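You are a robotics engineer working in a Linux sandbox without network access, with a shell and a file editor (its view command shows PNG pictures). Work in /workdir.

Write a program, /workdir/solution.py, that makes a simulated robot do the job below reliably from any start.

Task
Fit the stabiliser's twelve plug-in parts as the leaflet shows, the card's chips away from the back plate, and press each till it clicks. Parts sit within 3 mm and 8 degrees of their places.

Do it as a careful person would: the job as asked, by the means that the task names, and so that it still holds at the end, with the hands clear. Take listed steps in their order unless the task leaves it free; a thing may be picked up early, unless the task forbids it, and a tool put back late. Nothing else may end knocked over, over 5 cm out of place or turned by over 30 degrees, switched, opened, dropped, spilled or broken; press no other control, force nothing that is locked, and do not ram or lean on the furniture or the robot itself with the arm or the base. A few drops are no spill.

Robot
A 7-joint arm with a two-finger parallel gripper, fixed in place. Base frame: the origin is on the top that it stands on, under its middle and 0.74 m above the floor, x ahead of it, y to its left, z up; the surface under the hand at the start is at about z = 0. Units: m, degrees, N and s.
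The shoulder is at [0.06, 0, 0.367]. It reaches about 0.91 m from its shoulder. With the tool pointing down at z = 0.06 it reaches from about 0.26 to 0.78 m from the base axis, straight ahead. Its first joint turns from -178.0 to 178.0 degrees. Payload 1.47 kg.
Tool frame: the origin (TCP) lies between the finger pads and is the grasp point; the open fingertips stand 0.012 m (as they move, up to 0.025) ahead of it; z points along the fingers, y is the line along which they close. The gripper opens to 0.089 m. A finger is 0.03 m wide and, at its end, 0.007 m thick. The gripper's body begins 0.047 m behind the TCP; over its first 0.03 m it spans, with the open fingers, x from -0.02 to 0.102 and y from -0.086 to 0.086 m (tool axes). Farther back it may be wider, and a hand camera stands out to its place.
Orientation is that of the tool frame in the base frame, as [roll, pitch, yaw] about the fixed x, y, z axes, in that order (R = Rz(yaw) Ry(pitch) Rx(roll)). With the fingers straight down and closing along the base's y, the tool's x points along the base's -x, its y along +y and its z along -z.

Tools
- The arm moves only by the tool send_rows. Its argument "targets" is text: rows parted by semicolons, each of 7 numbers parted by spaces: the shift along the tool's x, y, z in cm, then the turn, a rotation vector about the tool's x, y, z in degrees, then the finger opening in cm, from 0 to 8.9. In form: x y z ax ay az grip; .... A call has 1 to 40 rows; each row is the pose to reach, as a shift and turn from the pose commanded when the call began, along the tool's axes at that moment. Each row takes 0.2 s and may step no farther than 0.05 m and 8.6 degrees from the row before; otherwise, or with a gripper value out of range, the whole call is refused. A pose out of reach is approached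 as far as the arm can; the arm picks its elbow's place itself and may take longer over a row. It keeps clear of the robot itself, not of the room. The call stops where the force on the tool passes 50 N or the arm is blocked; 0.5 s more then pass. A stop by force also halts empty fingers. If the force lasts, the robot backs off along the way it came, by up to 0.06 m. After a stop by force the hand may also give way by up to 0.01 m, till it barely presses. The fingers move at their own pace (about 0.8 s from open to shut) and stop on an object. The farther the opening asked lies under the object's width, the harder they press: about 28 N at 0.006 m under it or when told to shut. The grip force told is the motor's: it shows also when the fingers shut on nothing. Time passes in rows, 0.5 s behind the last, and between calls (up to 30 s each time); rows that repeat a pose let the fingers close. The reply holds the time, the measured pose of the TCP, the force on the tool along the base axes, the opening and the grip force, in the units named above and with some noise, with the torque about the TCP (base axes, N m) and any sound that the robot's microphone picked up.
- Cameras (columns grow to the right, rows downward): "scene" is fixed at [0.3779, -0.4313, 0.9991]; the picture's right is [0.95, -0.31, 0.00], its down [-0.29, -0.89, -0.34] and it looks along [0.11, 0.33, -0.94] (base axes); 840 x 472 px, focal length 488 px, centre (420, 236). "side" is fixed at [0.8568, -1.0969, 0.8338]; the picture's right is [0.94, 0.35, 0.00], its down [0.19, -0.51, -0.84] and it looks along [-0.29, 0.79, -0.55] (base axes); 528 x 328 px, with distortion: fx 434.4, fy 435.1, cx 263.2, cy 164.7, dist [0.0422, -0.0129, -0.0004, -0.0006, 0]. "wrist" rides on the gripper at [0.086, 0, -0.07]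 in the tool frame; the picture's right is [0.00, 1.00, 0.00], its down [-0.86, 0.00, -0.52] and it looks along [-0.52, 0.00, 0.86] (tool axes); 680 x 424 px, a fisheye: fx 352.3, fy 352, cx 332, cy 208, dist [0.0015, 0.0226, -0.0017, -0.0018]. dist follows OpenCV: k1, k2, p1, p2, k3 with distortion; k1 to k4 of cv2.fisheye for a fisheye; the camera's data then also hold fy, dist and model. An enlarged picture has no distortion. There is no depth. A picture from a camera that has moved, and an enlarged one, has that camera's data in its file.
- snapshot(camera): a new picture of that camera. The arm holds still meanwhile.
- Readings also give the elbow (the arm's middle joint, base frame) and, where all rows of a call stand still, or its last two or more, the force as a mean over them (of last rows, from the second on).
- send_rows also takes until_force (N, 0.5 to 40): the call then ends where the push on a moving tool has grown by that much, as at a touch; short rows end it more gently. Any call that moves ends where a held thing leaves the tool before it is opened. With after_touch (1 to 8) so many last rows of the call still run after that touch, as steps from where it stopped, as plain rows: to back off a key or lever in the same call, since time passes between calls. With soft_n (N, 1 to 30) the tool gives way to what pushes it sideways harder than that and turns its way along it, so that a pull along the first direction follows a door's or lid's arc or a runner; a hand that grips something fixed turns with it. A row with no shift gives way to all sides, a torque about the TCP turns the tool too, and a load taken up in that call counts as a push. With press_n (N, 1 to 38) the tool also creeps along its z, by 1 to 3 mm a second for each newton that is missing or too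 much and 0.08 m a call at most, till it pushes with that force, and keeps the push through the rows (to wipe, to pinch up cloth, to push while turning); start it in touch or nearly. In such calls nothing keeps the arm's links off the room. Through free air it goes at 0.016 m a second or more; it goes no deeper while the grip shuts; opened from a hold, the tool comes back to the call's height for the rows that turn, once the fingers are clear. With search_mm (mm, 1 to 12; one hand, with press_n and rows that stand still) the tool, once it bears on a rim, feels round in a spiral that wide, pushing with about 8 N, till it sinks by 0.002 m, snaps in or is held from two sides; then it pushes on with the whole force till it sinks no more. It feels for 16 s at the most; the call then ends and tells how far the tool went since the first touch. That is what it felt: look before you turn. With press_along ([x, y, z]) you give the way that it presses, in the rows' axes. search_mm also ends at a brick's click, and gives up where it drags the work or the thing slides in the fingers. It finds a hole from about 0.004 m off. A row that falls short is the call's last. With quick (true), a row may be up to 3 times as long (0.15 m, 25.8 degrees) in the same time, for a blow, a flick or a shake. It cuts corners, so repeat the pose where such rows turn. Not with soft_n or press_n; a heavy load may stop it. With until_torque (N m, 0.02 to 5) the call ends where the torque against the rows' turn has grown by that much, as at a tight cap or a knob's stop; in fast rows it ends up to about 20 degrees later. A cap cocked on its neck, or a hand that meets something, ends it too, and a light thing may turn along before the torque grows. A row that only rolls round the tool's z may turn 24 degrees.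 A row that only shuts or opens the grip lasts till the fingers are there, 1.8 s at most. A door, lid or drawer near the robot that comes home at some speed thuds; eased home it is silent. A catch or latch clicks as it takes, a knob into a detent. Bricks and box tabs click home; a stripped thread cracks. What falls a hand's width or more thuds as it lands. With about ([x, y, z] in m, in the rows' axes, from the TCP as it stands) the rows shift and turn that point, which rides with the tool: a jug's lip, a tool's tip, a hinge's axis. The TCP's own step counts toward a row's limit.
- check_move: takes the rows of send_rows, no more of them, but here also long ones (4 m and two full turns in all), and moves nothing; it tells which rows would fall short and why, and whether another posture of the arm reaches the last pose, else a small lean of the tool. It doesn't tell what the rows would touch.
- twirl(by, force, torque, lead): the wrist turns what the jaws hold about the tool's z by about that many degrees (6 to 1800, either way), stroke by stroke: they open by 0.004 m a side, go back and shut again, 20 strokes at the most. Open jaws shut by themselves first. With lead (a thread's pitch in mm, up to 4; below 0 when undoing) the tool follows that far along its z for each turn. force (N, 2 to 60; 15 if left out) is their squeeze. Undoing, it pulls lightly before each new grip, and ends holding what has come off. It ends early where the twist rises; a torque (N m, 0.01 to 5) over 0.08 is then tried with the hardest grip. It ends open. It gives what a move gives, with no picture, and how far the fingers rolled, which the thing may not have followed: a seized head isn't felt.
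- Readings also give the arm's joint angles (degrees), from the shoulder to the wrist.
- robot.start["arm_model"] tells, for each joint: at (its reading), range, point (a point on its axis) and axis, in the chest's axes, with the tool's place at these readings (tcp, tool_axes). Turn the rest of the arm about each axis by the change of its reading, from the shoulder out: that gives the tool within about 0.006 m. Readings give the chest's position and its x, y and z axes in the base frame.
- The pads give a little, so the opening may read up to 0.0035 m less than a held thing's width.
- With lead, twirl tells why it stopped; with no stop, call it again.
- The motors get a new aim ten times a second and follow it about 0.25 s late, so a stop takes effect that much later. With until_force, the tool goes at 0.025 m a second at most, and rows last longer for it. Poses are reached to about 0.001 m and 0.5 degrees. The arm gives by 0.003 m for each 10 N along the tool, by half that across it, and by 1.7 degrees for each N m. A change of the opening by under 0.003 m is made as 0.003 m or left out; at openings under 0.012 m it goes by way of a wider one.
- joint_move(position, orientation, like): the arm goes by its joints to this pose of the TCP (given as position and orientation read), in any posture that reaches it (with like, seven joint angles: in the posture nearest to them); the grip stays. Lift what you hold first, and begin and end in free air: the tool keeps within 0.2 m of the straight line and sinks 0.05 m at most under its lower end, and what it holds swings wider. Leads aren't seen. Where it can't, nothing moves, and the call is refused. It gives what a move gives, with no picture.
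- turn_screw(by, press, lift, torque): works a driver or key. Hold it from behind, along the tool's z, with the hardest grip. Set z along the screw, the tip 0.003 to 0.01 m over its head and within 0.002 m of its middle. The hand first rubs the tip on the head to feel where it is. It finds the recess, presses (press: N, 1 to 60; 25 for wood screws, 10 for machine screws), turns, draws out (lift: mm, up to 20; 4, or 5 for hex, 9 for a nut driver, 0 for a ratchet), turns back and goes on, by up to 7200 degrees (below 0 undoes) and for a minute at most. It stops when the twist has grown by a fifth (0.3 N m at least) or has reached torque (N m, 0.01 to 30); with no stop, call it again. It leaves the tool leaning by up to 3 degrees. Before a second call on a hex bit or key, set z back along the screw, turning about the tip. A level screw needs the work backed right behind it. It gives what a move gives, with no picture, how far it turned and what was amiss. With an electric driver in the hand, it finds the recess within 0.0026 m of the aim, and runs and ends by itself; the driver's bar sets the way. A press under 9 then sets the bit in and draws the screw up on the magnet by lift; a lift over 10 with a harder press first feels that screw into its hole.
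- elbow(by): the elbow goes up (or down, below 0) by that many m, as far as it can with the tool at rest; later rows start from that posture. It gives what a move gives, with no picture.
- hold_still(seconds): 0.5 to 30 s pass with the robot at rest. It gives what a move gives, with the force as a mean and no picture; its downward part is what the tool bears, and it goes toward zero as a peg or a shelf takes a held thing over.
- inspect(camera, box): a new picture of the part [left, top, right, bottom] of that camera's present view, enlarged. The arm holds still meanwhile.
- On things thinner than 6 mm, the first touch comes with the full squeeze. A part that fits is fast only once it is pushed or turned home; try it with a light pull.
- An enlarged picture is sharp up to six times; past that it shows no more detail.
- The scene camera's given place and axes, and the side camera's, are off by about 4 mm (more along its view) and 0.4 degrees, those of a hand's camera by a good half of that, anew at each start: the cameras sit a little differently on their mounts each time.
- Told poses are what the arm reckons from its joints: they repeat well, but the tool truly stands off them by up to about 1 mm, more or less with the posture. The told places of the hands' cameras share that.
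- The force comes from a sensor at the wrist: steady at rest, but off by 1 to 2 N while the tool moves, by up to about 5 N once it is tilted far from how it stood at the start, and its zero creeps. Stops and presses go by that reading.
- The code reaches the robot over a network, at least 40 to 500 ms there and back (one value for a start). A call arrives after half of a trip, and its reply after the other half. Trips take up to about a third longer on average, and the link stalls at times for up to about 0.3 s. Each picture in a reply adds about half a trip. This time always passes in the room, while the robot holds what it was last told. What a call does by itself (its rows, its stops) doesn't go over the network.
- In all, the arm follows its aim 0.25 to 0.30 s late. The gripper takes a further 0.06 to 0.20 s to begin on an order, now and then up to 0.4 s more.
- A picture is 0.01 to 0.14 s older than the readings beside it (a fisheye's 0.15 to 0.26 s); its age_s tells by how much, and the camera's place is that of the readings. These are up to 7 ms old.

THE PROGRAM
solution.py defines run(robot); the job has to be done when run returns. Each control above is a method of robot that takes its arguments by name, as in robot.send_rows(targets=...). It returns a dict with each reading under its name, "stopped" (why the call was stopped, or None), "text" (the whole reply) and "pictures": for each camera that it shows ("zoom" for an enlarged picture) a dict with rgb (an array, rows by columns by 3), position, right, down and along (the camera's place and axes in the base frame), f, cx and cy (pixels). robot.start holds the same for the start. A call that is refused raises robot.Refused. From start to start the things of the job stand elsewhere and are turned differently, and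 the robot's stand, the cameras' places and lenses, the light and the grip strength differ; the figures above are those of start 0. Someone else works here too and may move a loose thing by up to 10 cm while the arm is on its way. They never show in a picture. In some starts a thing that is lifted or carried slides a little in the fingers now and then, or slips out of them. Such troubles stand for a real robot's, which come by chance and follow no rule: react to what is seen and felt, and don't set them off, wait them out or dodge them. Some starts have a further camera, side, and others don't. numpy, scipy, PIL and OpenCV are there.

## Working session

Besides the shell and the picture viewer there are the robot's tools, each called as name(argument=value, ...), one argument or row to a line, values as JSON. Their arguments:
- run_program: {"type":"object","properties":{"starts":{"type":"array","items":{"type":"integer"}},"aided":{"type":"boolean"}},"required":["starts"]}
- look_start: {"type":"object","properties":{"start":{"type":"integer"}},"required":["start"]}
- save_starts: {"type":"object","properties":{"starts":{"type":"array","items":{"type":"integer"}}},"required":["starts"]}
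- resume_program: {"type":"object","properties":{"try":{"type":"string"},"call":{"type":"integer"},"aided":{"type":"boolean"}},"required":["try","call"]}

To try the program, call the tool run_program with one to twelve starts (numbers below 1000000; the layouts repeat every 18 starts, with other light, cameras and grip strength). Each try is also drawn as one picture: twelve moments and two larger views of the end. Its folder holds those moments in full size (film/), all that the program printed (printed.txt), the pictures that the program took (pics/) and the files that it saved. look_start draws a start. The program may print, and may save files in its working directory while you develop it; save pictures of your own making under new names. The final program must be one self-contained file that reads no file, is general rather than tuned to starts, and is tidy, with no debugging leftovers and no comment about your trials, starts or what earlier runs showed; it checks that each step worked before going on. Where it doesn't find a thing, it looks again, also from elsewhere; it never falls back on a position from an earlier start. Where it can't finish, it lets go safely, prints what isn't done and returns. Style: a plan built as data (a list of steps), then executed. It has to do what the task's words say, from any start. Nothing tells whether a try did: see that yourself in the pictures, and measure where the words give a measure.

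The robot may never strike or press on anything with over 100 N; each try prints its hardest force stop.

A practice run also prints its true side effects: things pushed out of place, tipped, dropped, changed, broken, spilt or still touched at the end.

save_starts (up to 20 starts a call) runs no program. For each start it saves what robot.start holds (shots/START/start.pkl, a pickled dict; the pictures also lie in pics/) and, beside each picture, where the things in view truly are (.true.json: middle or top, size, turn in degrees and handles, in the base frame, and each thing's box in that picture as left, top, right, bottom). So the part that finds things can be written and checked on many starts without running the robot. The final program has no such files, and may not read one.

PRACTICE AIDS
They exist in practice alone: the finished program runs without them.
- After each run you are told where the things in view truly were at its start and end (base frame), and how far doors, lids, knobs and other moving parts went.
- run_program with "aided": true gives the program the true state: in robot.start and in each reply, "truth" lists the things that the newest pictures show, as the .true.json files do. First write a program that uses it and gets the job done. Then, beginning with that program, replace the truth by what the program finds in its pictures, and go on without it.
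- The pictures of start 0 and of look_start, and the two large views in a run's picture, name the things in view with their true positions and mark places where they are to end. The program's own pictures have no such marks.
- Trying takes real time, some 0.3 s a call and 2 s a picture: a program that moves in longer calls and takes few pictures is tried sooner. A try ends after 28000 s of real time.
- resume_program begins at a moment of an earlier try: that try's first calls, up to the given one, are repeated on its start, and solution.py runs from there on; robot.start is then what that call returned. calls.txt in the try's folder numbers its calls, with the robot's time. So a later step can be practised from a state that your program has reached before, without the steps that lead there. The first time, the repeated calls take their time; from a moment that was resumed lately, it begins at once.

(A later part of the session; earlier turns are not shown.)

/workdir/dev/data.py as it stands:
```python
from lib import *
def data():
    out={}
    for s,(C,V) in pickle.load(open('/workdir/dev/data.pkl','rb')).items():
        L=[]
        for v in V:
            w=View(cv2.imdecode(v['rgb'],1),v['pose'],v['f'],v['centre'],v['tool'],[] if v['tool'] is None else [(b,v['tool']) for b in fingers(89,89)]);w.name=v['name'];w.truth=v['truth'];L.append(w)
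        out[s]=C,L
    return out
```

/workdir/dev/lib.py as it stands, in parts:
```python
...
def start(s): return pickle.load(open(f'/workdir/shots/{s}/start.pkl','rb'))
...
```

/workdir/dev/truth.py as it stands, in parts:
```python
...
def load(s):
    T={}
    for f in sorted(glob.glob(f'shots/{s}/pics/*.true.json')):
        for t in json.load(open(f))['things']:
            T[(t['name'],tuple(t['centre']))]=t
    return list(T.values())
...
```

```bash
cd /workdir; cat src/55_finding.py src/60_hand.py src/65_bench.py
```

```text
# --------------------------------------------------------------------------- finding a part

RESTS = np.array([np.eye(4), turn(X, 180), turn(X, 90), turn(X, -90), turn(Y, 90), turn(Y, -90)])


class Backdrop:
    """A grid of pixels, and what is known to show there."""

    def __init__(self, view, pixels, places, things, cell):
        found = cast(view, pixels.reshape(-1, 2), things)
        self.distance, self.known = (a.reshape(pixels.shape[:2]) for a in found[:2])
        self.open = view.shows(pixels) & (self.distance > np.linalg.norm(places - view.eye, axis=-1) - 30)
        self.rgb = sample(smoothed(view, np.reshape(places, (-1, 3)).mean(0), 0.6 * cell), pixels)

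    def evidence(self, colour):
        """From -1 to 1, how much each pixel speaks for an unknown thing of that colour."""
        darkest, brightest = GREYS[colour][2:] if colour in GREYS else (0, 999)
        light = self.rgb.mean(-1)
        most = np.clip(np.minimum(light - darkest, brightest - light) / 25 + 0.6, 0, 1)
        most[self.known == "mixed"] *= 0.4
        alike = np.isin(self.known, [colour, *LOOK_ALIKES.get(colour, [])])
        most[cv2.dilate(alike.astype(np.uint8), np.ones((3, 3))) > 0] = -0.05
        return np.minimum(2 * likeness(tint(self.rgb), colour) - 1, most) * self.open


def likely_places(part, backdrops, grid, taken, count=5):
    """Where a plan of the bench best shows a patch of the part's colour and size.

    taken: places, each with a radius, that do not come into question.
    """
    speaks = sum(b.evidence(part.colour) for b in backdrops) / np.maximum(sum(b.open for b in backdrops), 1)
    speaks = np.maximum(speaks, -0.1)
    cell = np.linalg.norm(grid[0, 1] - grid[0, 0])
    size = np.sqrt(part.body.area) / cell
    score = cv2.GaussianBlur(speaks, (0, 0), size / 4) - cv2.GaussianBlur(speaks, (0, 0), size)
    for place, radius in taken:
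        score[np.linalg.norm((grid - place)[..., :2], axis=-1) < radius] = 0
    places = []
    while len(places) < count and score.max() > 0.1:
        places.append(grid[np.unravel_index(score.argmax(), score.shape)])
        score[np.linalg.norm(grid - places[-1], axis=-1) < max(part.body.radius, 20)] = 0
    return places


class Silhouettes:
    """Scores poses of a body by how much of its colours they cover in some views of a place."""

    def __init__(self, body, views, near, things):
        self.body, self.maps, self.sharp = body, [], []
        cell = max(body.radius / 25, 0.7)
        self.points, self.normals, colours, self.areas = body.surface(3 * cell)
        self.names, self.layers = np.unique(colours, return_inverse=True)
        for view in views:
            step = cell * view.scale(near)
            corner = view.project(near) - 60 * step
            pixels = corner + step * level_grid((0, 121), (0, 121), 0, 1)[..., :2]
            backdrop = Backdrop(view, pixels, near, things(view), cell)
            layers = np.array([backdrop.evidence(name) for name in self.names])
            free = np.where(backdrop.open, backdrop.distance, 0)
            self.sharp.append((view, pixels.reshape(-1, 2), layers.reshape(len(layers), -1), free.ravel()))
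            layers = np.maximum(layers, np.minimum(layers.max(0), -0.2))    # one colour may hide another
            layers = np.array([cv2.GaussianBlur(layer, (0, 0), 1.2) for layer in layers])
            self.maps.append((view, corner, step, layers, free))

    def covered(self, poses):
        """For each pose, the area that speaks for it less the area that speaks against it."""
        world, gain = place_all(poses, self.points), 0
        for view, corner, step, layers, free in self.maps:
            sight = unit(view.eye - place_all(poses, self.body.middle[None])) @ poses[:, :3, :3]
            shown = np.maximum(sight[:, 0] @ self.normals.T, 0) * self.areas
            cell = np.clip(np.rint((view.project(world) - corner) / step), 0, 120).astype(int)
            shown *= np.linalg.norm(world - view.eye, axis=-1) < free[cell[..., 1], cell[..., 0]] + 2
            gain += (layers[self.layers, cell[..., 1], cell[..., 0]] * shown).sum(1)
        return gain

    def cover(self, T):
        """From -1 to 1, how well the colours bear the pose out in the view where they do so least."""
        shares = []
        for view, pixels, layers, free in self.sharp:
            distance, colours, _ = cast(view, pixels, [(self.body, T)])
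            shown = np.flatnonzero(distance < free + 1)
            if len(shown) > 0.3 * np.isfinite(distance).sum():
                shares.append(layers[np.searchsorted(self.names, colours[shown]), shown].mean())
        return min(shares, default=-1)

    def climb(self, poses, axes, steps):
        """Each pose moved, about and along the given ones of the six axes, to cover the most."""
        moves = np.vstack([np.zeros(6), np.eye(6)[axes], -np.eye(6)[axes]])
        for step in steps:
            sizes = np.repeat([step, step * 60 / self.body.radius], 3)
            middles = np.array([shift(*m) for m in place_all(poses, self.body.middle[None])[:, 0]])
            trials = middles[:, None] @ np.array([twist(m * sizes) for m in moves]) @ (inv(middles) @ poses)[:, None]
            gains = self.covered(trials.reshape(-1, 4, 4)).reshape(len(poses), -1)
            poses = trials[np.arange(len(poses)), gains.argmax(1)]
        return poses


def distinct(part, poses, angle, count=999):
    """The first of the poses that are turned at least that far from one another."""
    kept = []
    for T in poses:
        if len(kept) < count and all(part.angle(T, other) > angle for other in kept):
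            kept.append(T)
    return np.array(kept)


@functools.lru_cache(None)
def attitudes(part, tumbled):
    """The ways a part may lie: flat on a side or, if tumbled, anyhow."""
    if tumbled:
        return distinct(part, map(pose, Rotation.random(500, random_state=0).as_matrix()), 24)
    return distinct(part, [turn(Z, yaw) @ rest for rest in RESTS for yaw in range(0, 360, 30)], 10)


@dataclass
class Sighting:
    pose: np.ndarray
    outline: float = 0.0    # the share of its outline that shows
    merit: float = 0.0      # what counts in choosing among poses
    cover: float = 0.0      # the share of its silhouette that has its colours


LYING = (4, 4, 0.7, 0.6, 0.6, 10)       # how far a fit may stray: shifts, then turns
SLIGHTLY = (2, 2, 0.7, 1.5, 1.5, 2)
ANYHOW = (4, 4, 4, 10, 10, 10)


def refine(part, views, T, things, spreads, frame=np.eye(4), reaches=(3, 2, 1)):
    """A pose fitted to the edges in the views."""
    T, outline, sets = fit(views, part.body, T, things, about(part.body, frame), spreads, reaches)
    inner = agreement(sets, T, CREASE) / 3 + agreement(sets, T, MARK)
    return Sighting(T, outline, outline + inner / 2 + 0.04 * (T[2, 2] > 0.95))


def identify(part, views, near, bench):
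    """The likeliest pose of a loose part near a place."""
    body = part.body
    things = functools.partial(bench.in_sight, without=part)
    silhouettes = Silhouettes(body, views, near, things)
    core = silhouettes.points - 1.5 * silhouettes.normals

    def settled(T, spreads, doubt=0.0):
        sighting = refine(part, views, T, things, spreads)
        sunk = -bench.bare_room.headroom(apply(sighting.pose, core), 0).min()
        return replace(sighting, merit=sighting.merit - doubt - np.clip(0.05 * sunk, 0, 0.3))

    def middles(poses):
        return place_all(poses, body.middle[None])[:, 0]

    def laid(poses):
        poses[:, 2, 3] += bench.ground(middles(poses)) - place_all(poses, body.points)[..., 2].min(1)
        return poses

    def best(poses, angle, count):
        gains = silhouettes.covered(poses)
        order = np.argsort(-gains)
        return distinct(part, poses[order[:max((gains > 0.6 * gains.max()).sum(), 1)]], angle, count)

    def roughly(tumbled):
        poses = attitudes(part, tumbled).copy()
        poses[:, :2, 3] = near[:2] - middles(poses)[:, :2]
        poses = silhouettes.climb(laid(poses), [0, 1, 5], (4, 4, 3, 2))
        return silhouettes.climb(laid(poses), [0, 1, 5], (3, 2, 2, 1, 1, .6, .6))

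    nests = [T for T in (bench.chassis @ nest for nest in part.nests) if np.hypot(*(T[:2, 3] - near[:2])) < 25]
    found = [replace(s, merit=s.merit + 0.1) for s in (refine(part, views, T, things, SLIGHTLY) for T in nests)]
    found += [settled(T, LYING) for T in best(roughly(False), 30, 6)]
    choice = max(found, key=lambda s: s.merit)
    if choice.outline < 0.8 and np.ptp([view.eye for view in views], axis=0).max() > 30:
        poses = np.vstack([best(roughly(True), 15, 20), [choice.pose]])
        poses = silhouettes.climb(poses, list(range(6)), (3, 3, 2, 2, 1.5, 1.5, 1, 1, 1, .6, .6, .6))
        choice = max([choice] + [settled(T, ANYHOW, 0.08) for T in best(poses, 25, 6)], key=lambda s: s.merit)
    choice.cover = silhouettes.cover(choice.pose)
    return choice

# --------------------------------------------------------------------------- driving the robot


class Trouble(Exception):
    """A step did not go as it should; it may be tried again."""


def in_rows(way, pace=25.0):
    """Evenly spaced poses along a way, at most `pace` mm and 6.5 degrees apart."""
    legs = [untwist(inv(A) @ B) for A, B in zip(way, way[1:])]
    lengths = [max(np.linalg.norm(v[:3]) / pace, np.linalg.norm(v[3:]) / 6.5, 1e-6) for v in legs]
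    marks = np.cumsum([0] + lengths)
    stops = np.interp(np.linspace(0, marks[-1], int(marks[-1]) + 2)[1:-1], marks, range(len(way)))
    return [way[int(s)] @ twist(legs[int(s)] * (s % 1)) for s in stops] + [way[-1]]


class Hand:
    """The robot's controls in base-frame poses, with the latest readings."""

    def __init__(self, robot):
        self.robot, start = robot, robot.start
        self.arm = Arm(start)
        self.lenses = start["pictures"]
        self.note(start)
        self.told_mount = inv(self.pose) @ camera_pose(self.lenses["wrist"])
        self.camera_error = {name: np.eye(4) for name in self.lenses}
        self.gains = {name: np.ones(3) for name in self.lenses}
        self.aim, self.grip = self.pose, self.opening

    @property
    def mount(self):
        return self.told_mount @ self.camera_error["wrist"]

    def note(self, reply):
        spin = Rotation.from_euler("xyz", reply["orientation"], degrees=True)
        self.pose = pose(spin.as_matrix(), np.array(reply["position"]) * 1000)
        self.joints = np.array(reply["joint angles"])
        self.force = np.array(reply["wrist_force"])
        self.opening, self.squeeze = reply["width"] * 1000, reply["grip_force"]
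        self.stopped, self.text = reply["stopped"], reply["text"]
        return reply

    def send(self, poses, grip=None, **options):
        """One call of rows through the given poses."""
        self.grip = self.grip if grip is None else float(np.clip(grip, 0, 89))
        steps = [untwist(inv(self.aim) @ T) * [.1, .1, .1, 1, 1, 1] for T in poses]
        rows = ";".join(" ".join(f"{v:.4f}" for v in (*step, self.grip / 10)) for step in steps)
        self.note(self.robot.send_rows(targets=rows, **options))
        distance, angle = apart(poses[-1], self.pose)
        loaded = self.stopped or "press_n" in options or distance > 2 or angle > 1.5
        self.aim = self.pose if loaded else poses[-1] @ twist(0.2 * untwist(inv(poses[-1]) @ self.pose))

    def through(self, rows, grip=None, **options):
        """Rows, in as few calls as they allow; True if nothing stopped them."""
        while rows:
            near = itertools.takewhile(lambda T: apart(self.aim, T)[1] < 120, rows[:40])
            count = max(len(list(near)), 1)
            self.send(rows[:count], grip, **options)
            if self.stopped:
                return False
            rows = rows[count:]
            if rows and apart(self.aim, rows[0])[0] > 45:
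                rows = in_rows([self.aim, rows[0]]) + rows[1:]
        return True

    def line(self, target, grip=None, pace=25.0, **options):
        return self.through(in_rows([self.aim, target], pace), grip, **options)

    def travel(self, target, room, grip=None, load=None):
        """Go to the target by the lowest way that clears the room; load: points that ride along."""
        joints, strain = self.arm.solve(target[None])
        if not np.isfinite(strain[0]):
            raise Trouble("the arm does not reach there")
        q = np.linspace(self.joints, joints[0], int(np.abs(joints[0] - self.joints).max() / 1.5) + 2)
        path = self.arm.forward(q)[0]
        path[0], path[-1] = self.aim, target
        openings = sorted((self.opening, self.opening if grip is None else grip))
        gap = np.minimum(room.gap(path, openings, 12), room.arm_gap(self.arm, q))
        if load is not None:
            gap = np.minimum(gap, room.headroom(place_all(path, load), 12).min(1))
        if apart(self.aim, target)[0] > 120:    # something may have been put down unseen
            lowest = place_all(path, gripper_clouds(*map(round, openings))[0] if load is None else load)
            gap = np.minimum(gap, lowest[..., 2].min(1) - (55 if load is None else 28))
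        if gap.min() < -300:
            raise Trouble("there is no free way there")
        along = np.cumsum([0] + [max(d, 2 * a) for d, a in map(apart, path[:-1], path[1:])])
        beyond = np.maximum(np.abs(along[:, None] - along) - 15, 0)
        path[:, 2, 3] = np.maximum(path[:, 2, 3], np.where(
            gap < 14, path[:, 2, 3] + 14 - gap - 0.6 * beyond, -np.inf).max(1))
        pace = 40 if load is None else 25
        if apart(self.aim, path[0])[0] > 1:
            self.line(path[0])
        rows = in_rows([self.aim, *path[1:]], pace)
        if apart(path[-1], target)[0] > 1:
            rows += [path[-1]] + in_rows([path[-1], target], 15)
        if self.stopped or not self.through(rows + [target], grip):
            raise Trouble(f"the arm was stopped on its way: {self.stopped}")

    def home_in(self, target):
        """Take out what the arm has fallen short of a pose nearby."""
        for _ in range(3):
            distance, angle = apart(self.pose, target)
            if distance < 0.3 and angle < 0.3:
                break
            self.send([self.aim @ inv(self.pose) @ target] * 2)

    def fingers(self, opening):
        self.send([self.aim] * 2, opening)

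    def straighten(self):
        """Bring the elbow back up, where the rows have let it stray. The hand must be in free air."""
        joints, strain = self.arm.solve(self.aim[None])
        if np.isfinite(strain[0]) and np.abs(joints[0] - self.joints).max() > 20:
            angles = Rotation.from_matrix(self.aim[:3, :3]).as_euler("xyz", degrees=True)
            with contextlib.suppress(self.robot.Refused):
                self.note(self.robot.joint_move(position=(self.aim[:3, 3] / 1000).tolist(),
                                                orientation=angles.tolist(), like=joints[0].tolist()))

    def settle(self):
        self.note(self.robot.hold_still(seconds=0.5))

    def look(self, points=None, camera="wrist"):
        """An enlarged picture that holds the given points, or None if they are out of view."""
        lens, error = self.lenses[camera], self.camera_error[camera]
        low, high = np.zeros(2), np.array(lens["rgb"].shape[1::-1])
        if points is not None:
            place = self.pose @ self.mount if camera == "wrist" else camera_pose(lens) @ error
            pixels = raw_pixels(lens, place, points)
            middle = (pixels.min(0) + pixels.max(0)) / 2
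            half = np.maximum(np.ptp(pixels, axis=0) / 2, 40)
            low, high = np.maximum(middle - half, low), np.minimum(middle + half, high)
        if (high - low).min() < 20:
            return None
        picture = self.robot.inspect(camera=camera, box=[int(v) for v in (*low, *high)])["pictures"]["zoom"]
        told = camera_pose(picture)
        view = View(balanced(picture["rgb"], self.gains[camera]), told @ error, picture["f"],
                    np.array([picture["cx"], picture["cy"]]))
        view.robot = [(body, self.pose) for body in fingers(*[round(self.opening)] * 2)]
        if camera == "wrist":
            view.tool = told @ inv(self.told_mount)
        else:
            joints = self.arm.forward(self.joints)[1][0]
            view.robot += [(HAND, self.pose)] + [(ARM_PIECE, shift(*point)) for a, b in zip(joints, joints[1:])
                                                 for point in np.linspace(a, b, 4)]
        return view

# --------------------------------------------------------------------------- what stands where


def ball(point, radius):
    return np.asarray(point) + radius * np.vstack([np.eye(3), -np.eye(3)])


class Bench:
    """The chassis and the parts, as far as they are known."""

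    def __init__(self, parts):
        self.parts = parts
        self.chassis = self.bare_room = None

    def set_chassis(self, chassis):
        self.chassis = chassis
        for part in self.parts:
            if part.fitted:
                part.pose = chassis @ part.seat
        self.bare_room = Room(chassis, self.scenery() + [(WALL, chassis), (STAND, np.eye(4))])

    def at(self, x, y, z):
        return apply(self.chassis, (x, y, z))

    def ground(self, points):
        """The height of the surface under the points; narrow things do not count."""
        around = points[:, None] + level_grid((-14, 15), (-14, 15), 0, 7).reshape(-1, 3)
        under = around[..., 2] - self.bare_room.headroom(around, 0)
        on_mat = self.bare_room.headroom(points * [1, 1, 0], 0) < 0
        return np.where(on_mat, np.maximum(np.percentile(under, 30, axis=1, method="lower"), MAT), 0)

    def scenery(self):
        return [(body, self.chassis) for body in SCENERY]

    def placed_parts(self, without=None):
        return [(p.body, p.pose) for p in self.parts if p.pose is not None and p is not without]

    def room(self, without=None):
        return self.bare_room.plus(self.placed_parts(without))

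    def in_sight(self, view, without=None):
        """All that a view may show: (body, pose) pairs."""
        return [*self.scenery(), (STAND, np.eye(4)), *self.placed_parts(without), *view.robot]
```

```bash
cd /workdir; cat src/70_eyes.py src/90_job.py dev/e4.py dev/devtools.py dev/build.sh dev/lib.py
```

```text
# --------------------------------------------------------------------------- looking


class Eyes:
    """Takes the pictures, and keeps the bench up to date from them."""

    def __init__(self, hand, bench):
        self.hand, self.bench = hand, bench
        self.ruled_out = {}

    def stands(self, point, distance, yaws, leans):
        """Tool poses from which the wrist camera sees the point just above the fingers."""
        spot = apply(self.hand.mount, distance * unit(np.array([0, -0.2, 1])))
        return np.array([shift(*point) @ turn(Z, yaw) @ turn(Y, -lean) @ DOWN @ shift(*-spot)
                         for yaw, lean in zip(yaws, leans)])

    def effort(self, tools, room):
        """How awkward the poses are to take from here (inf: impossible)."""
        joints, strain = self.hand.arm.solve(tools)
        gap = np.minimum(room.gap(tools, (89, 89), 12), room.arm_gap(self.hand.arm, joints))
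        gap = np.minimum(gap, place_all(tools, gripper_clouds(89, 89)[0])[..., 2].min(1) - 50)
        return np.where(gap > 20, strain + np.abs(joints - self.hand.joints).max(1) / 150, np.inf)

    def stand(self, tool, room):
        self.hand.travel(tool, room, grip=89)
        self.hand.straighten()
        self.hand.settle()

    def close_up(self, point, radius, earlier=(), part=None, distance=175):
        """A wrist picture of the place, from a side that the earlier ones did not take."""
        hand, room = self.hand, self.bench.room()
        yaws, leans = np.array(list(itertools.product(range(0, 360, 30), (-15, 3, 22, 45)))).T
        tools = np.vstack([self.stands(point, d, yaws, leans) for d in (distance, distance + 60)])
        eyes = (tools @ hand.mount)[:, :3, 3]
        cost = self.effort(tools, room) + np.repeat([0, 0.8], len(yaws))
        cost += np.abs(np.degrees(np.arccos(unit(eyes - point)[:, 2])) - 20) / 40
        for view in earlier:
            cosine = np.clip(unit(eyes - point) @ unit(view.eye - point), -1, 1)
            cost += np.maximum(0, 32 - np.degrees(np.arccos(cosine))) / 8
        lines = eyes[:, None, None] + np.linspace(0.5, 0.95, 30)[:, None, None] * (
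            ball(point, 8)[[0, 1, 3, 4]] - eyes[:, None, None])
        cost += 4 * (self.bench.room(part).headroom(lines, 0) < 0).any(1).mean(1)
        if not np.isfinite(cost.min()):
            raise Trouble("the camera cannot get there")
        self.stand(tools[cost.argmin()], room)
        return hand.look(ball(point, radius))

    def park(self):
        """Swing the arm off the board, out of the scene camera's way."""
        way = heading(self.bench.at(0, -600, 0))
        self.stand(turn(Z, way) @ shift(400, 0, 260) @ DOWN, self.bench.room())

    def overview(self):
        """Scene pictures of the job board and the table around it."""
        self.park()
        tiles = [[self.bench.at(x + dx, y + dy, 20) for dx in (-165, 165) for dy in (-150, 150)]
                 for x in (-265, 0, 265) for y in (-195, 40)]
        return [view for view in (self.hand.look(np.array(tile), "scene") for tile in tiles) if view]

    def board_views(self):
        """Wrist pictures of the circuit board from several sides."""
        hand, room, views = self.hand, self.bench.room(), []
        middle = self.bench.at(0, -30, BOARD_TOP)
        corners = np.array([self.bench.at(x, y, 20) for x in (-135, 135) for y in (-110, 50)])
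        for yaw, lean in ((-130, 5), (-65, -15), (0, 45), (0, -10), (65, 25), (130, -5)):
            tools = self.stands(middle, 230, heading(middle) + yaw + np.array([0, 15, -15, 0]), [lean] * 3 + [20])
            cost = self.effort(tools, room) + [0, 0.3, 0.3, 1]
            if np.isfinite(cost.min()):
                self.stand(tools[cost.argmin()], room)
                views.append(hand.look(corners))
        return views

    def find_chassis(self):
        """Find the chassis roughly in the scene camera's whole picture."""
        hand = self.hand
        for swing in (0, 35, -70):
            if swing:   # the arm may hide it
                above = shift(z=max(300 - hand.aim[2, 3], 0)) @ hand.aim
                hand.through(in_rows([hand.aim, above, turn(Z, swing) @ above]))
            score, chassis = match_chassis(hand.look(camera="scene"), shift(x=450), 560, range(0, 360, 5), 8)
            if score > 0.3:
                self.bench.set_chassis(chassis)
                self.park()
                score, chassis = match_chassis(hand.look(camera="scene"), chassis, 40, range(-6, 7), 4)
                if score > 0.4:
                    return self.bench.set_chassis(chassis)
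        raise Trouble("the stabiliser is not to be seen")

    def balance(self, camera, views):
        gains = colour_gains(views, self.bench.in_sight)
        self.hand.gains[camera] = self.hand.gains[camera] * gains
        for view in views:
            view.rgb = balanced(view.rgb, gains)

    def calibrate(self):
        """Find the chassis, and learn from it how each camera's colours and place are off."""
        hand, bench = self.hand, self.bench
        hand.camera_error = {name: np.eye(4) for name in hand.lenses}
        self.find_chassis()
        views = self.board_views()
        if len(views) < 3:
            raise Trouble("the wrist camera cannot get round the circuit board")
        bench.set_chassis(match_chassis(views[0], bench.chassis, 24, range(-4, 5), 2)[1])
        self.balance("wrist", views)
        chassis, hand.camera_error["wrist"], agreed = fit_mount(views, bench.chassis, hand.told_mount)
        if agreed < 0.55:
            raise Trouble("the wrist camera's pictures do not suit the circuit board")
        bench.set_chassis(chassis)
        views = self.overview()
        self.balance("scene", views)
        seen, agreed = self.landmarks(views, (10, 10, 6, 0.4, 0.4, 0.5), (16, 10, 5, 2.5, 1.5))
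        if agreed < 0.55:
            raise Trouble("the scene camera's pictures do not suit the job board")
        hand.camera_error["scene"] = inv(views[0].pose) @ chassis @ inv(seen) @ views[0].pose

    def landmarks(self, views, spreads, reaches):
        """The chassis pose that suits scene pictures, and how well."""
        def others(view):
            return [(TRANSFORMER, self.bench.chassis), *self.bench.placed_parts(), *view.robot]
        return fit(views, LANDMARKS, self.bench.chassis, others, about(LANDMARKS), spreads, reaches)[:2]

    def survey(self):
        """Bring the job board and the loose parts up to date from the scene camera."""
        for again in (False, True):
            if again:
                self.find_chassis()
            views = self.overview()
            seen, agreed = self.landmarks(views, (10, 10, 0.01, 0.01, 0.01, 2), (12, 6, 3, 1.5))
            if agreed > 0.55:
                break
        else:
            raise Trouble("the job board is not to be made out")
        distance, angle = apart(self.bench.chassis, seen)
        if distance > 1.5 or angle > 0.4:
            self.bench.set_chassis(seen)
        self.search(views)

    def sweep(self):
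        """Look for the loose parts with the wrist camera, place by place."""
        views = []
        for x, y in ((-270, -130), (-270, 70), (-90, 120), (90, 120), (270, 70),
                     (270, -130), (90, -220), (0, -30), (-90, -220)):
            with contextlib.suppress(Trouble):
                views.append(self.close_up(self.bench.at(x, y, 20), 150, distance=260))
        self.search(views)

    def search(self, views):
        """Check each loose part's place in the views, and look for those that are not there."""
        bench = self.bench

        def sight(part, place):
            view = max(views, key=lambda v: v.shows(v.project(ball(place, 35))).sum() + v.scale(place) / 10)
            return identify(part, [view], place, bench)

        loose = sorted((part for part in bench.parts if not part.fitted), key=lambda part: -part.body.area)
        for part in loose:
            if part.pose is not None and self.cover(part, views) < 0.1:
                part.pose = None
        grid = apply(bench.chassis, level_grid((-440, 440), (-360, 200), 22, 2.5))
        missing = [part for part in loose if part.pose is None]
        backdrops = [Backdrop(view, view.project(grid), grid, bench.in_sight(view), 2.5) for view in views if missing]
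        for part in missing:
            taken = [(other.place, np.sqrt(other.body.area) / 2) for other in bench.parts if other.pose is not None]
            places = likely_places(part, backdrops, grid, taken + self.ruled_out.get(part, []))
            places += [apply(bench.chassis @ nest, part.body.middle) for nest in part.nests]
            found = [s for s in (sight(part, place) for place in places) if s.outline > 0.4 and s.cover > 0]
            if found:
                part.pose = max(found, key=lambda s: s.merit + s.cover).pose

    def cover(self, part, views):
        """How well the colours in the best of the views bear out the part's pose."""
        things = functools.partial(self.bench.in_sight, without=part)
        return max((Silhouettes(part.body, [view], part.place, things).cover(part.pose)
                    for view in views if view.shows(view.project(part.place), 10)), default=-1)

    def study(self, part):
        """Take the part's exact pose from close-ups; False if it is not where it was thought to be."""
        views, place = [], part.place
        for count in range(1, 5):
            views.append(self.close_up(place, part.body.radius + 14, views, part))
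            sighting = identify(part, views[-3:], place, self.bench)
            if sighting.cover < -0.3 and count > 1:
                return False
            if sighting.outline > 0.4 and sighting.cover > -0.3:
                part.pose = sighting.pose
                place = part.place
            if count > 1 and sighting.merit > (0.88, 0.75, 0.65)[count - 2]:
                return True
        return False

    def locate(self, part):
        """Make sure of where and how a loose part lies, searching ever wider for it."""
        self.ruled_out = {part: []}
        for search in (lambda: None, self.survey, self.survey, self.sweep, self.survey, self.sweep):
            search()
            if part.pose is not None:
                place = part.place
                if self.study(part):
                    return
                self.ruled_out[part] = [(place, 12)] if search == self.survey else []
                part.pose = None
        raise Trouble("it is not to be found")

    def glance(self, part):
        """Check from just above a part that it still lies there, and set its pose right."""
        view = self.hand.look(ball(part.place, part.body.radius + 10))
        things = functools.partial(self.bench.in_sight, without=part)
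        sighting = refine(part, [view], part.pose, things, (1.5, 1.5, 0.1, 0.1, 0.1, 2))
        cover = Silhouettes(part.body, [view], part.place, things).cover(sighting.pose)
        distance, angle = apart(part.pose, sighting.pose)
        if sighting.outline < 0.4 or cover < -0.3 or distance > 3.5 or angle > 6:
            raise Trouble("it no longer lies where it was seen")
        part.pose = sighting.pose

    def in_hand(self, part, held):
        """The pose of a held part in the tool's frame, as the wrist camera shows it."""
        expected = self.hand.pose @ held
        view = self.hand.look(ball(apply(expected, part.body.middle), part.body.radius + 12))
        things = functools.partial(self.bench.in_sight, without=part)
        sighting = refine(part, [view], view.tool @ held, things, (1.5, 0.3, 1.5, 0.5, 4, 0.5), view.tool)
        return replace(sighting, pose=inv(view.tool) @ sighting.pose)

    def socket(self, part, held):
        """The chassis pose as the wrist camera shows it from above the part's socket."""
        bench = self.bench
        view = self.hand.look(ball((bench.chassis @ part.seat)[:3, 3], 65))
        others = [(FRAME, bench.chassis), (TRANSFORMER, bench.chassis), (part.body, view.tool @ held),
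                  *bench.placed_parts(part), *view.robot]
        seen, agreed, _ = fit([view], CIRCUIT_BOARD, bench.chassis, lambda view: others, about(CIRCUIT_BOARD),
                              (2, 2, 0.2, 0.05, 0.05, 0.3), (3, 2, 1))
        if agreed < 0.45:
            raise Trouble("the socket is not where it was seen")
        return seen

# --------------------------------------------------------------------------- handling the parts


def way_out(tool):
    """The nearest direction to upward along which the fingers slide off what is between them."""
    closing = tool[:3, 1]
    return unit(Z - closing[2] * closing)


class Fitter:
    def __init__(self, robot, parts):
        self.hand = Hand(robot)
        self.bench = Bench(parts)
        self.eyes = Eyes(self.hand, self.bench)
        self.planner = Planner(self.hand.arm, self.bench)
        self.held = None    # the pose, in the tool's frame, of the part between the fingers

    def over(self, tool, height):
        return shift(*height * way_out(tool)) @ tool

    def pick(self, part, move):
        hand = self.hand
        hand.travel(self.over(part.pose @ move.spin @ move.grasp, 45), self.bench.room(), move.take_opening)
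        hand.straighten()
        hand.settle()
        self.eyes.glance(part)
        tool = part.pose @ move.spin @ move.grasp
        hand.line(self.over(tool, 30), pace=10)
        if not hand.line(self.over(tool, 2), pace=4, until_force=5):
            raise Trouble("the fingers met something on their way down")
        hand.home_in(self.over(tool, 2))
        hand.through([self.aim_for(self.over(tool, h)) for h in (1.3, 0.6, 0, 0)], until_force=3)
        off = inv(hand.pose) @ tool
        hand.fingers(max(move.width - 6.5, 0))
        if not -3.8 < hand.opening - move.width < 1.5:
            raise Trouble("the fingers did not close on it")
        pitch = untwist(off)[4]
        self.held = shift(off[0, 3], 0, off[2, 3]) @ turn(Y, pitch) @ inv(move.grasp)
        part.pose = None
        hand.line(self.over(hand.aim, 25), pace=6)

    def aim_for(self, tool):
        """The aim that brings the tool there, given how it now stands off its aim."""
        return self.hand.aim @ inv(self.hand.pose) @ tool

    def carry(self, part, target, height):
        load = apply(self.held, cloud(part.body, 4))
        self.hand.travel(shift(z=height) @ target @ inv(self.held), self.bench.room(), load=load)
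        self.hand.settle()

    def put_down(self, part, move):
        hand = self.hand
        self.carry(part, move.target, 20)
        seen = self.eyes.in_hand(part, self.held)
        log('  in hand', round(seen.outline, 2), untwist(seen.pose @ shift(*part.body.middle) @ inv(self.held @ shift(*part.body.middle)))[3:],
            apply(seen.pose, part.body.middle) - apply(self.held, part.body.middle))
        tool = move.target @ inv(self.held)
        hand.line(shift(z=3) @ tool, pace=4, until_force=4)
        hand.through([shift(z=z) @ tool for z in np.arange(2.5, -3, -0.4)], until_force=2)
        log('  touch', hand.stopped, (hand.pose @ self.held)[2, 3] - move.target[2, 3], hand.force)
        part.pose = hand.pose @ self.held
        hand.fingers(move.leave_opening)
        self.held = None
        hand.line(self.over(hand.aim, 45), pace=10)
def experiment(robot):
    f=Fitter(robot,leaflet_parts());h,b,e=f.hand,f.bench,f.eyes;HAND_.append(h)
    t=time.time();e.calibrate();log('calibrated',time.time()-t);e.survey()
    log([(p.name,None if p.pose is None else p.place.round()) for p in b.parts])
    for p in b.parts:
      try:
        for k in range(4):
            e.locate(p);m=f.planner.next_move(p)
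            log(p.name,'at',p.place,'up',p.pose[2,:3],m.kind,round(m.cost,1),m.width)
            f.pick(p,m);log('  picked',h.opening,h.squeeze)
            if m.kind=='seat':break
            f.put_down(p,m)
        f.carry(p,m.target,p.travel+12)
        s=e.in_hand(p,f.held);log('  in hand',round(s.outline,2),untwist(s.pose@inv(f.held))[3:],apply(s.pose,p.body.middle)-apply(f.held,p.body.middle))
        Cl=e.socket(p,f.held);log('  chassis',untwist(inv(b.chassis)@Cl))
        spin=pose((inv(b.chassis@p.seat)@m.target)[:3,:3])
        seat=Cl@p.seat@spin;tool=seat@inv(f.held)
        h.line(shift(z=p.travel+4)@tool,pace=5);h.home_in(shift(z=p.travel+4)@tool)
        log('  landed',untwist(inv(tool)@h.pose));h.settle();f0=h.force
        keep(p.name,h.look(ball(seat[:3,3]+[0,0,15],35)))
        A=h.aim;rec=[]
        for d in np.arange(1,p.travel+16,1.):
            h.send([shift(z=-d)@A]*3);F=h.force-f0;z=(h.pose@f.held)[2,3]-seat[2,3]
            snd=[l for l in h.text.split('\n') if 'sound' in l or 'click' in l]
            rec.append('%.1f:%.0f/%.0f'%(z,F[2],np.hypot(*F[:2]))+(str(snd) if snd else ''))
            if F[2]>26 or h.stopped: break
        log('  ',' '.join(rec));log('  ',h.text[-200:].replace('\n','|') if p is b.parts[0] else '')
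        keep(p.name,h.look(ball(seat[:3,3]+[0,0,15],35)))
        h.send([shift(z=max(F[2]-2,0)*.3)@h.aim]*2)
        h.fingers(m.leave_opening);f.held=None;h.line(shift(z=45)@h.aim,pace=10)
        p.fitted=True;p.pose=b.chassis@p.seat
        v=[];
        for k in range(2): v.append(keep(p.name,e.close_up(p.place,p.body.radius+14,v,p)))
        r=refine(p,v,seat,functools.partial(b.in_sight,without=p),(2,2,3,3,3,3));log('  seen',round(r.outline,2),untwist(inv(b.chassis@p.seat@spin)@r.pose))
      except Trouble as x:
        log('TROUBLE',p.name,x);print('TROUBLE',p.name,x);return

# ---- development only
import pickle, time, traceback
LOG = open('log.txt', 'w')
VIEWS = []; HAND_ = []
def log(*a): print(*a, file=LOG, flush=True)
np.set_printoptions(suppress=True, precision=2, linewidth=170)
def keep(name, view, **extra):
    if view is not None: VIEWS.append(dict(name=name, **{k: getattr(view, k) for k in ('rgb','pose','f','centre','tool')}, opening=HAND_[0].opening if HAND_ else 89, **extra))
    return view
def dump():
    for v in VIEWS:
        if isinstance(v['rgb'], np.ndarray) and v['rgb'].ndim == 3: v['rgb'] = cv2.imencode('.png', np.clip(v['rgb'],0,255).astype('u1'))[1].ravel()
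    pickle.dump(VIEWS, open('views.pkl', 'wb'))
def true_frame(T):
    for t in T:
        if t['name'] == 'control card':
            return shift(t['centre'][0]*1000, t['centre'][1]*1000, 0) @ turn(Z, t['yaw']) @ shift(-190, -54, 0)

def run(robot):
    try: experiment(robot)
    except Exception: print(traceback.format_exc()[-700:])
    finally: dump()
#!/bin/bash
cd /workdir
if [ -n "$1" ]; then cat $(ls src/*.py | grep -v 99_) dev/devtools.py "$@" > solution.py; else cat src/*.py > solution.py; fi
python3 -c "import ast;ast.parse(open('solution.py').read())"
import glob,pickle,sys,time,json,os
sys.path.insert(0,'/workdir/dev')
for _f in sorted(glob.glob('/workdir/src/*.py')): exec(compile(open(_f).read(),_f,'exec'))
from sheet import sheet,last
np.set_printoptions(suppress=True,precision=2,linewidth=170)
def start(s): return pickle.load(open(f'/workdir/shots/{s}/start.pkl','rb'))
def views(run):
    d=glob.glob(f'/workdir/runs/{run:03d}_*')[0] if isinstance(run,int) else run
    out=[]
    for v in pickle.load(open(d+'/views.pkl','rb')):
        V=View(cv2.imdecode(v['rgb'],1),v['pose'],v['f'],v['centre'],v['tool'],[] if v['tool'] is None else [(b,v['tool']) for b in fingers(*[round(v['opening'])]*2)]);V.name=v['name'];V.info=v;out.append(V)
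    return out
```

```bash
cd /workdir; cat src/80_grasps.py; ls runs; ls runs/010_start1; cat runs/010_start1/log.txt; cat dev/t12.py
```

```text
# --------------------------------------------------------------------------- choosing a grasp


@functools.lru_cache(None)
def grasps(part, axis):
    """Tool poses, in the part's frame, that close on it along an axis, and how poor each hold is."""
    width = part.widths[axis]
    points, normals, _, areas = part.body.surface(1.2)
    along = points[:, axis] - (width / 2 if axis == 2 else 0)
    face = (np.abs(along + width / 2) < 0.15) & (normals[:, axis] < -0.9)
    proud = np.abs(along) > width / 2 + 0.5
    middle = np.array([0, 0, width / 2 if axis == 2 else np.average(points[face, 2], weights=areas[face])])
    closing = (turn(Z, 90), np.eye(4), turn(X, 90))[axis]
    side, depth = (a.reshape(-1, 1) for a in np.meshgrid(np.arange(-12, 13, 4), np.arange(-14, 20)))

    def under_pad(local, margin):
        across, behind = np.abs(local[:, 0] - side), depth - local[:, 2]
        return (across < PAD_WIDTH / 2 + margin) & (behind > -margin) & (behind < PAD_LENGTH + margin)

    tools, costs = [], []
    for yaw, lean in itertools.product((0, 180), range(-180, 180, 5)):
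        frame = shift(*middle) @ closing @ turn(Z, yaw) @ turn(Y, lean) @ DOWN
        local = apply(inv(frame), points)
        touched = under_pad(local[face], -1) * areas[face]
        share = np.minimum(touched.sum(1) / min(areas[face].sum(), 160), 1)
        patch = touched @ points[face] / np.maximum(touched.sum(1, keepdims=True), 1e-9)
        off_middle = np.linalg.norm(np.delete(patch - middle, axis, 1), axis=1)
        cost = 2.5 * (1 - share) + off_middle / 12 + np.abs(side[:, 0]) / 16 + np.maximum(depth[:, 0] - 10, 0) / 10
        for i in np.flatnonzero((share > 0.25) & ~under_pad(local[proud], 2).any(1)):
            tools.append(frame @ shift(side[i, 0], 0, depth[i, 0] - tip(width)))
            costs.append(cost[i])
    return np.array(tools), np.array(costs)


@dataclass
class Move:
    """One way of taking a part from where it lies to somewhere else."""
    cost: float
    width: float
    spin: np.ndarray        # the part's pose is first turned by this
    grasp: np.ndarray       # the tool in the part's frame
    target: np.ndarray      # the part's pose at the end
    take_opening: float
    leave_opening: float
    kind: str = ""


class Planner:
    """Picks the next move for a part: into its socket if a grasp allows that, else a step towards it."""
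    SPACINGS = ((16, 3, 0.0), (10, 2, 0.5), (6, 1, 1.3))    # opening to spare, margin beside it, cost

    def __init__(self, arm, bench):
        self.arm, self.bench = arm, bench
        self.last_move = None

    @staticmethod
    def plausible(tools, width):
        """Which tool poses keep the gripper off a bare table."""
        rise = tools[..., 2, :]
        lowest = rise[..., 3] + tip(width) * rise[..., 2] - PAD_WIDTH / 2 * np.abs(rise[..., 0])
        return (np.abs(rise[..., 1]) < 0.6) & (rise[..., 0] > -0.67) & (rise[..., 2] < -0.35) & (lowest > 0)

    def rate(self, poses, tools, width, room):
        """For each grasp: its least cost among the part's poses, that pose's index and the opening."""
        placings = (poses[:, None] @ tools).reshape(-1, 4, 4)
        cost, opening = np.full(len(placings), np.inf), np.zeros(len(placings))
        left = np.flatnonzero(self.plausible(placings, width))
        for spare, margin, price in self.SPACINGS:
            if len(left):
                gap = room.gap(placings[left], (width, width + spare), margin, stride=15)
                if (gap > 0.7).any():
                    gap[gap > 0.7] = room.gap(placings[left[gap > 0.7]], (width, width + spare), margin)
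                price = np.where(gap > 0.7, price + 0.4 * np.maximum(3 - gap, 0), np.inf)
                better = price < cost[left]
                cost[left[better]], opening[left[better]] = price[better], width + spare
                left = left[gap < 2]
        free = np.flatnonzero(np.isfinite(cost))
        if len(free):
            kinds = np.round(placings[free, :3] * [20, 20, 20, 0.02]).reshape(len(free), -1)
            _, first, kind = np.unique(kinds, axis=0, return_index=True, return_inverse=True)
            joints, strain = self.arm.solve(placings[free[first]])
            cost[free] += np.where(room.arm_gap(self.arm, joints) > 10, strain / 2, np.inf)[kind.ravel()]
        cost, opening = cost.reshape(len(poses), -1), opening.reshape(len(poses), -1)
        which = cost.argmin(0)
        return cost.min(0), which, opening[which, np.arange(len(tools))]

    def best(self, part, targets, room, lean_limit, bound):
        """The cheapest move to any of the targets, if there is one that costs less than the bound."""
        choice = None
        for axis, width in part.widths.items():
            tools, cost = grasps(part, axis)
            starts, ends = most_level(levelled(part) @ part.spins, axis), most_level(targets, axis)
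            if axis == part.axis:   # rolling it comes to the same as leaning the tool
                starts, ends = starts[:1], ends[np.abs(ends[:, 2, 2]) > 0.999]
            if not len(ends) or abs(ends[0, 2, axis]) > 0.05:
                continue
            at_end = ends[:, None] @ tools
            lean = np.degrees(np.arccos(np.clip(-at_end[..., 2, 2], -1, 1))).min(0)
            cost = cost + lean / min(lean_limit, 90)
            use = self.plausible(starts[:, None] @ tools, width).any(0) & self.plausible(at_end, width).any(0)
            order = np.flatnonzero(use & (lean < lean_limit))
            order = order[np.argsort(cost[order])]
            for batch in np.array_split(order, len(order) // 100 + 1):
                if not len(batch) or cost[batch[0]] + 0.3 > bound:
                    break
                take, start, take_opening = self.rate(starts, tools[batch], width, room)
                total = cost[batch] + take
                hopeful = np.flatnonzero(total < bound)
                if len(hopeful):
                    leave, end, leave_opening = self.rate(ends, tools[batch[hopeful]], width, room)
                    k = (total[hopeful] + leave).argmin()
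                    i = hopeful[k]
                    if total[i] + leave[k] < bound:
                        bound = total[i] + leave[k]
                        choice = Move(bound, width, inv(part.pose) @ starts[start[i]], tools[batch[i]],
                                      ends[end[k]], take_opening[i], leave_opening[k])
        return choice

    def work_spot(self, part):
        """A free place on the table in front of the job board, at a handy reach."""
        spots = np.array([self.bench.at(x, y, 0) for x in range(-240, 241, 40) for y in (-250, -290)])
        cost = np.abs(np.linalg.norm(spots, axis=1) - 500)
        for other in self.bench.parts:
            if other is not part and other.pose is not None:
                cost += 10 * np.maximum(120 - np.linalg.norm(spots - other.place, axis=1), 0)
        return spots[cost.argmin()]

    def set_down(self, part, attitudes):
        """Poses of the part at the work spot; the attitudes' x points away from the robot."""
        spot = self.work_spot(part)
        poses = shift(*spot) @ turn(Z, heading(spot)) @ np.array(attitudes)
        poses[:, :2, 3] += spot[:2] - place_all(poses, part.body.middle[None])[:, 0, :2]
        poses[:, 2, 3] -= place_all(poses, part.body.points)[..., 2].min(1)
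        return poses

    def next_move(self, part):
        room = self.bench.room(part)
        seats = self.bench.chassis @ part.seat @ part.spins
        upright = self.set_down(part, [turn(Z, yaw) for yaw in range(0, 360, 30)])
        lying = self.set_down(part, [turn(Z, yaw) @ turn(Y, -90) @ turn(Z, roll)
                                     for yaw in (-20, 0, 20) for roll in range(0, 360, 90)])
        choice = None
        for kind, targets, detour in (("seat", seats, 0), ("seat", shift(z=4.5) @ seats, 1.5),
                                      ("upright", upright, 5), ("lying", lying, 9)):
            detour += 6 * (kind != "seat" and self.last_move in ((part, kind), (part, "upright")))
            move = self.best(part, targets, room, 12 if kind == "seat" else 180, (choice.cost if choice else 30) - detour)
            if move:
                choice = replace(move, cost=move.cost + detour, kind=kind)
        if not choice:
            raise Trouble("the fingers cannot get at it")
        self.last_move = part, choice.kind
        return choice


def levelled(part):
    """The part's pose; a round one is rolled so that its y is level."""
    if part.axis is None or abs(part.pose[2, part.axis]) > 0.95:
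        return part.pose
    rolls = part.pose @ np.array([turn(np.eye(3)[part.axis], roll) for roll in np.arange(0, 180, 0.25)])
    return rolls[np.abs(rolls[:, 2, 1]).argmin()]


def most_level(poses, axis):
    """Those of the poses in which the axis is nearest to level."""
    slopes = np.abs(poses[:, 2, axis])
    return poses[slopes < slopes.min() + 0.05]
002_start0
004_start0
005_start26
006_start2
007_start2
008_start0
008_start6
009_start1
009_start3
009_start4
009_start7
009_start8
009_start9
010_start1
calls.txt
film
film.png
log.txt
pics
printed.txt
solution.py
views.pkl
calibrated 21.105819702148438
[('blue relay', array([425., 118.,  22.])), ('orange relay', array([425.,  44.,  22.])), ('black relay', array([650., -82.,  21.])), ('rear fuse', array([386., -47.,  23.])), ('front fuse', array([337.,   3.,  23.])), ('fuse cover', array([321., -67.,  23.])), ('control card', array([ 712., -250.,   34.])), ('green link block', array([ 750., -238.,   17.])), ('grey link block', array([ 488., -316.,   18.])), ('trimmer cap', array([ 725., -311.,   19.])), ('heat sink', array([ 778., -303.,   16.])), ('pilot lamp', array([ 675., -372.,   19.]))]
blue relay at [424.39 119.14  21.41] up [-1.  0. -0.] upright 7.2 28
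  picked 28.1 20.8
  in hand 0.72 [-0.38  0.2  -0.17] [-0.99 -0.71 -0.63]
  touch stopped in row 10: the force on the tool changed by as much as was asked; the commanded pose now lies on the row's line, as far along as the tool got -0.7868317211652549 [ 0.5 -1.  -0.6]
blue relay at [ 363.96 -331.36   18.83] up [-0.    0.02  1.  ] seat 0.3 21
  picked 20.7 20.9
  in hand 0.94 [-0.65 -2.54 -0.32] [-1.08 -0.94 -0.33]
  chassis [-0.44  0.24 -0.52 -0.03 -0.04 -0.06]
  landed [  0.41   0.34 -10.75   0.06   0.12   0.13]
   10.7:0/0 9.3:0/0 8.2:0/0 7.2:1/1 6.3:2/2 5.8:4/2 5.7:5/3 5.0:8/4 3.8:12/6 2.8:15/8 0.1:11/5 0.1:13/5 0.0:16/6 -0.1:23/10 -2.9:27/11
   [0.228, -0.0471, 0.6079]|joints allow a turn about the tool's z of: [100.0, -350.0]|chest position: [-0.0002, 0.0, 0.3671]|chest axes: [[1.0, 0.0, 0.0004], [0.0, 1.0, -0.0001], [-0.0004, 0.0001, 1.0]]
  seen 0.86 [ 0.13 -1.21  0.23 -0.39 -0.61 -0.07]
orange relay at [424.79  45.05  21.21] up [-1. -0.  0.] upright 7.4 28
  picked 28.1 21.8
  in hand 0.89 [ 0.01  3.62 -0.27] [ 1.01 -0.76  2.05]
  touch stopped in row 13: the force on the tool changed by as much as was asked; the commanded pose now lies on the row's line, as far along as the tool got -0.5573763782905257 [ 0.7 -0.8 -0.4]
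orange relay at [ 360.02 -333.25   18.39] up [-0.    0.01  1.  ] seat 0.3 21
  picked 20.7 21.2
TROUBLE orange relay the arm was stopped on its way: stopped in row 1: the held thing left the tool; the commanded pose is now the measured one
from data import *
D=data()
for s in map(int,sys.argv[1:]):
    C,V=D[s];b=Bench(leaflet_parts());b.set_chassis(C);g=colour_gains([v for v in V if v.name=='board'],b.in_sight)
    cl=[v for v in V if v.truth]
    for v in cl: v.rgb=balanced(v.rgb,g)
    for k in range(0,len(cl),2):
        t=cl[k].truth;p=[p for p in b.parts if p.pose is None and (p.name==t['name'] or 'cartr' in t['name'] and p.name.endswith('fuse'))][0]
        p.pose=identify(p,cl[k:k+2],np.array(t['centre'])*1000,b).pose
    P=Planner(Arm(start(s)),b)
    for p in b.parts:
        for k in range(4):
            t0=time.time()
            try: m=P.next_move(p)
            except Trouble as e: print(s,p.name,e);break
            A=p.pose@m.spin@m.grasp;B=m.target@m.grasp;L=lambda T:round(np.degrees(np.arccos(-T[2,2]))*np.sign(T[2,0]+1e-3))
            print(s,f'{p.name:17s}',m.kind,'cost %.1f'%m.cost,'w',m.width,round(m.take_opening-m.width),round(m.leave_opening-m.width),'lean',L(A),L(B),'tip in part',apply(m.grasp,[0,0,tip(m.width)]).round(1),'t%.1f'%(time.time()-t0))
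            p.pose=m.target
            if m.kind=="seat":break
        p.fitted=True;p.pose=C@p.seat
```

```bash
cd /workdir; cut -c1-150 runs/010_start1/calls.txt | sed -n 45,140p; cat runs/010_start1/printed.txt; python3 -c "
import pickle
s=pickle.load(open('shots/1/start.pkl','rb'));print(s.keys());print(s['text'])"
```

```text
45 90.4 s joint_move
46 91.8 s hold_still
47 92.2 s inspect
48 97.1 s send_rows
49 98.5 s hold_still
50 98.9 s inspect
51 106.4 s send_rows
52 108.9 s send_rows
53 110.3 s hold_still
54 110.7 s inspect
55 112.4 s send_rows
56 114.7 s send_rows
57 116.0 s send_rows
58 117.4 s send_rows
59 119.1 s send_rows
60 120.8 s send_rows
61 122.8 s send_rows
62 124.0 s send_rows
63 128.5 s send_rows
64 133.1 s send_rows
65 136.8 s send_rows
66 138.2 s hold_still
67 138.6 s inspect
68 140.7 s send_rows
69 143.6 s send_rows
70 145.3 s send_rows
71 147.2 s send_rows
72 150.5 s send_rows
73 152.2 s joint_move
74 153.6 s hold_still
75 154.0 s inspect
76 158.9 s send_rows
77 160.3 s hold_still
78 160.7 s inspect
79 167.2 s send_rows
80 168.6 s hold_still
81 169.0 s inspect
82 170.7 s send_rows
83 173.2 s send_rows
84 174.5 s send_rows
85 175.9 s send_rows
86 177.2 s send_rows
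87 178.9 s send_rows
88 181.2 s send_rows
89 183.1 s send_rows
90 184.5 s send_rows
91 188.2 s send_rows
92 189.6 s hold_still
93 190.0 s inspect
94 190.7 s inspect
95 192.4 s send_rows
96 193.7 s send_rows
97 195.0 s send_rows
98 196.4 s send_rows
99 197.8 s hold_still
100 198.1 s inspect
101 199.9 s send_rows
102 201.4 s send_rows
103 202.9 s send_rows
104 204.5 s send_rows
105 206.0 s send_rows
106 207.6 s send_rows
107 209.1 s send_rows
108 210.6 s send_rows
109 212.1 s send_rows
110 213.7 s send_rows
111 215.2 s send_rows
112 216.8 s send_rows
113 218.3 s send_rows
114 219.8 s send_rows
115 221.3 s send_rows
116 221.7 s inspect
117 223.3 s send_rows
118 225.2 s send_rows
119 227.2 s send_rows
120 229.0 s send_rows
121 230.4 s hold_still
122 230.8 s inspect
123 235.3 s send_rows
124 236.9 s joint_move
125 238.2 s hold_still
126 238.6 s inspect
127 241.0 s send_rows
128 242.4 s hold_still
129 242.8 s inspect
130 246.6 s send_rows
131 248.0 s hold_still
132 248.4 s inspect
133 255.6 s send_rows
134 260.1 s send_rows
135 261.8 s send_rows
136 263.2 s hold_still
137 263.6 s inspect
138 265.2 s send_rows
139 267.8 s send_rows
140 269.1 s send_rows
TROUBLE orange relay the arm was stopped on its way: stopped in row 1: the held thing left the tool; the commanded pose is now the measured one
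dict_keys(['stopped', 'text', 'time_s', 'position', 'orientation', 'wrist_force', 'wrist_torque', 'width', 'grip_force', 'joint angles', 'elbow', 'chest position', 'chest axes', 'pictures', 'arm_model'])
time_s: 0.0
position: [0.4583, -0.0658, 0.359]
orientation: [-180.0, 0.0, -180.0]
wrist_force: [0.0, 0.0, 0.0]
wrist_torque: [0.0, 0.0, 0.0]
width: 0.0889
grip_force: 0.1
joint angles: [-96.1, -49.8, 64.3, 122.5, 43.6, 86.1, 133.5]
elbow: [0.1292, 0.2032, 0.573]
chest position: [-0.0001, 0.0, 0.3671]
chest axes: [[1.0, 0.0002, 0.0], [-0.0002, 1.0, 0.0], [0.0, 0.0, 1.0]]
```

View /workdir/start0/pics/000_scene.png

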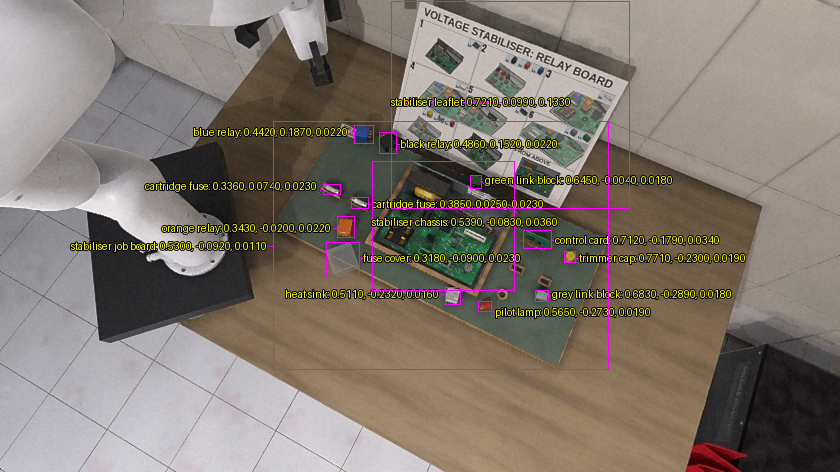

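```bash
cd /workdir; cat > solution.py <<'EOF'
def run(robot):
    for k in range(14):
        r=robot.send_rows(targets="0 0 0.1 0 0 0 1.45;0 0 0.1 0 0 0 1.45;0 0 0.1 0 0 0 1.45")
        print(k,r['position'],r['wrist_force'],r['wrist_torque'],r['width'],r['grip_force'],{k:v for k,v in r.items() if k not in ('text','pictures','position','orientation','wrist_force','wrist_torque','width','grip_force','joint angles','elbow','chest position','chest axes','time_s')})
    print(r['text'])
EOF
```

```text
(no output)
```

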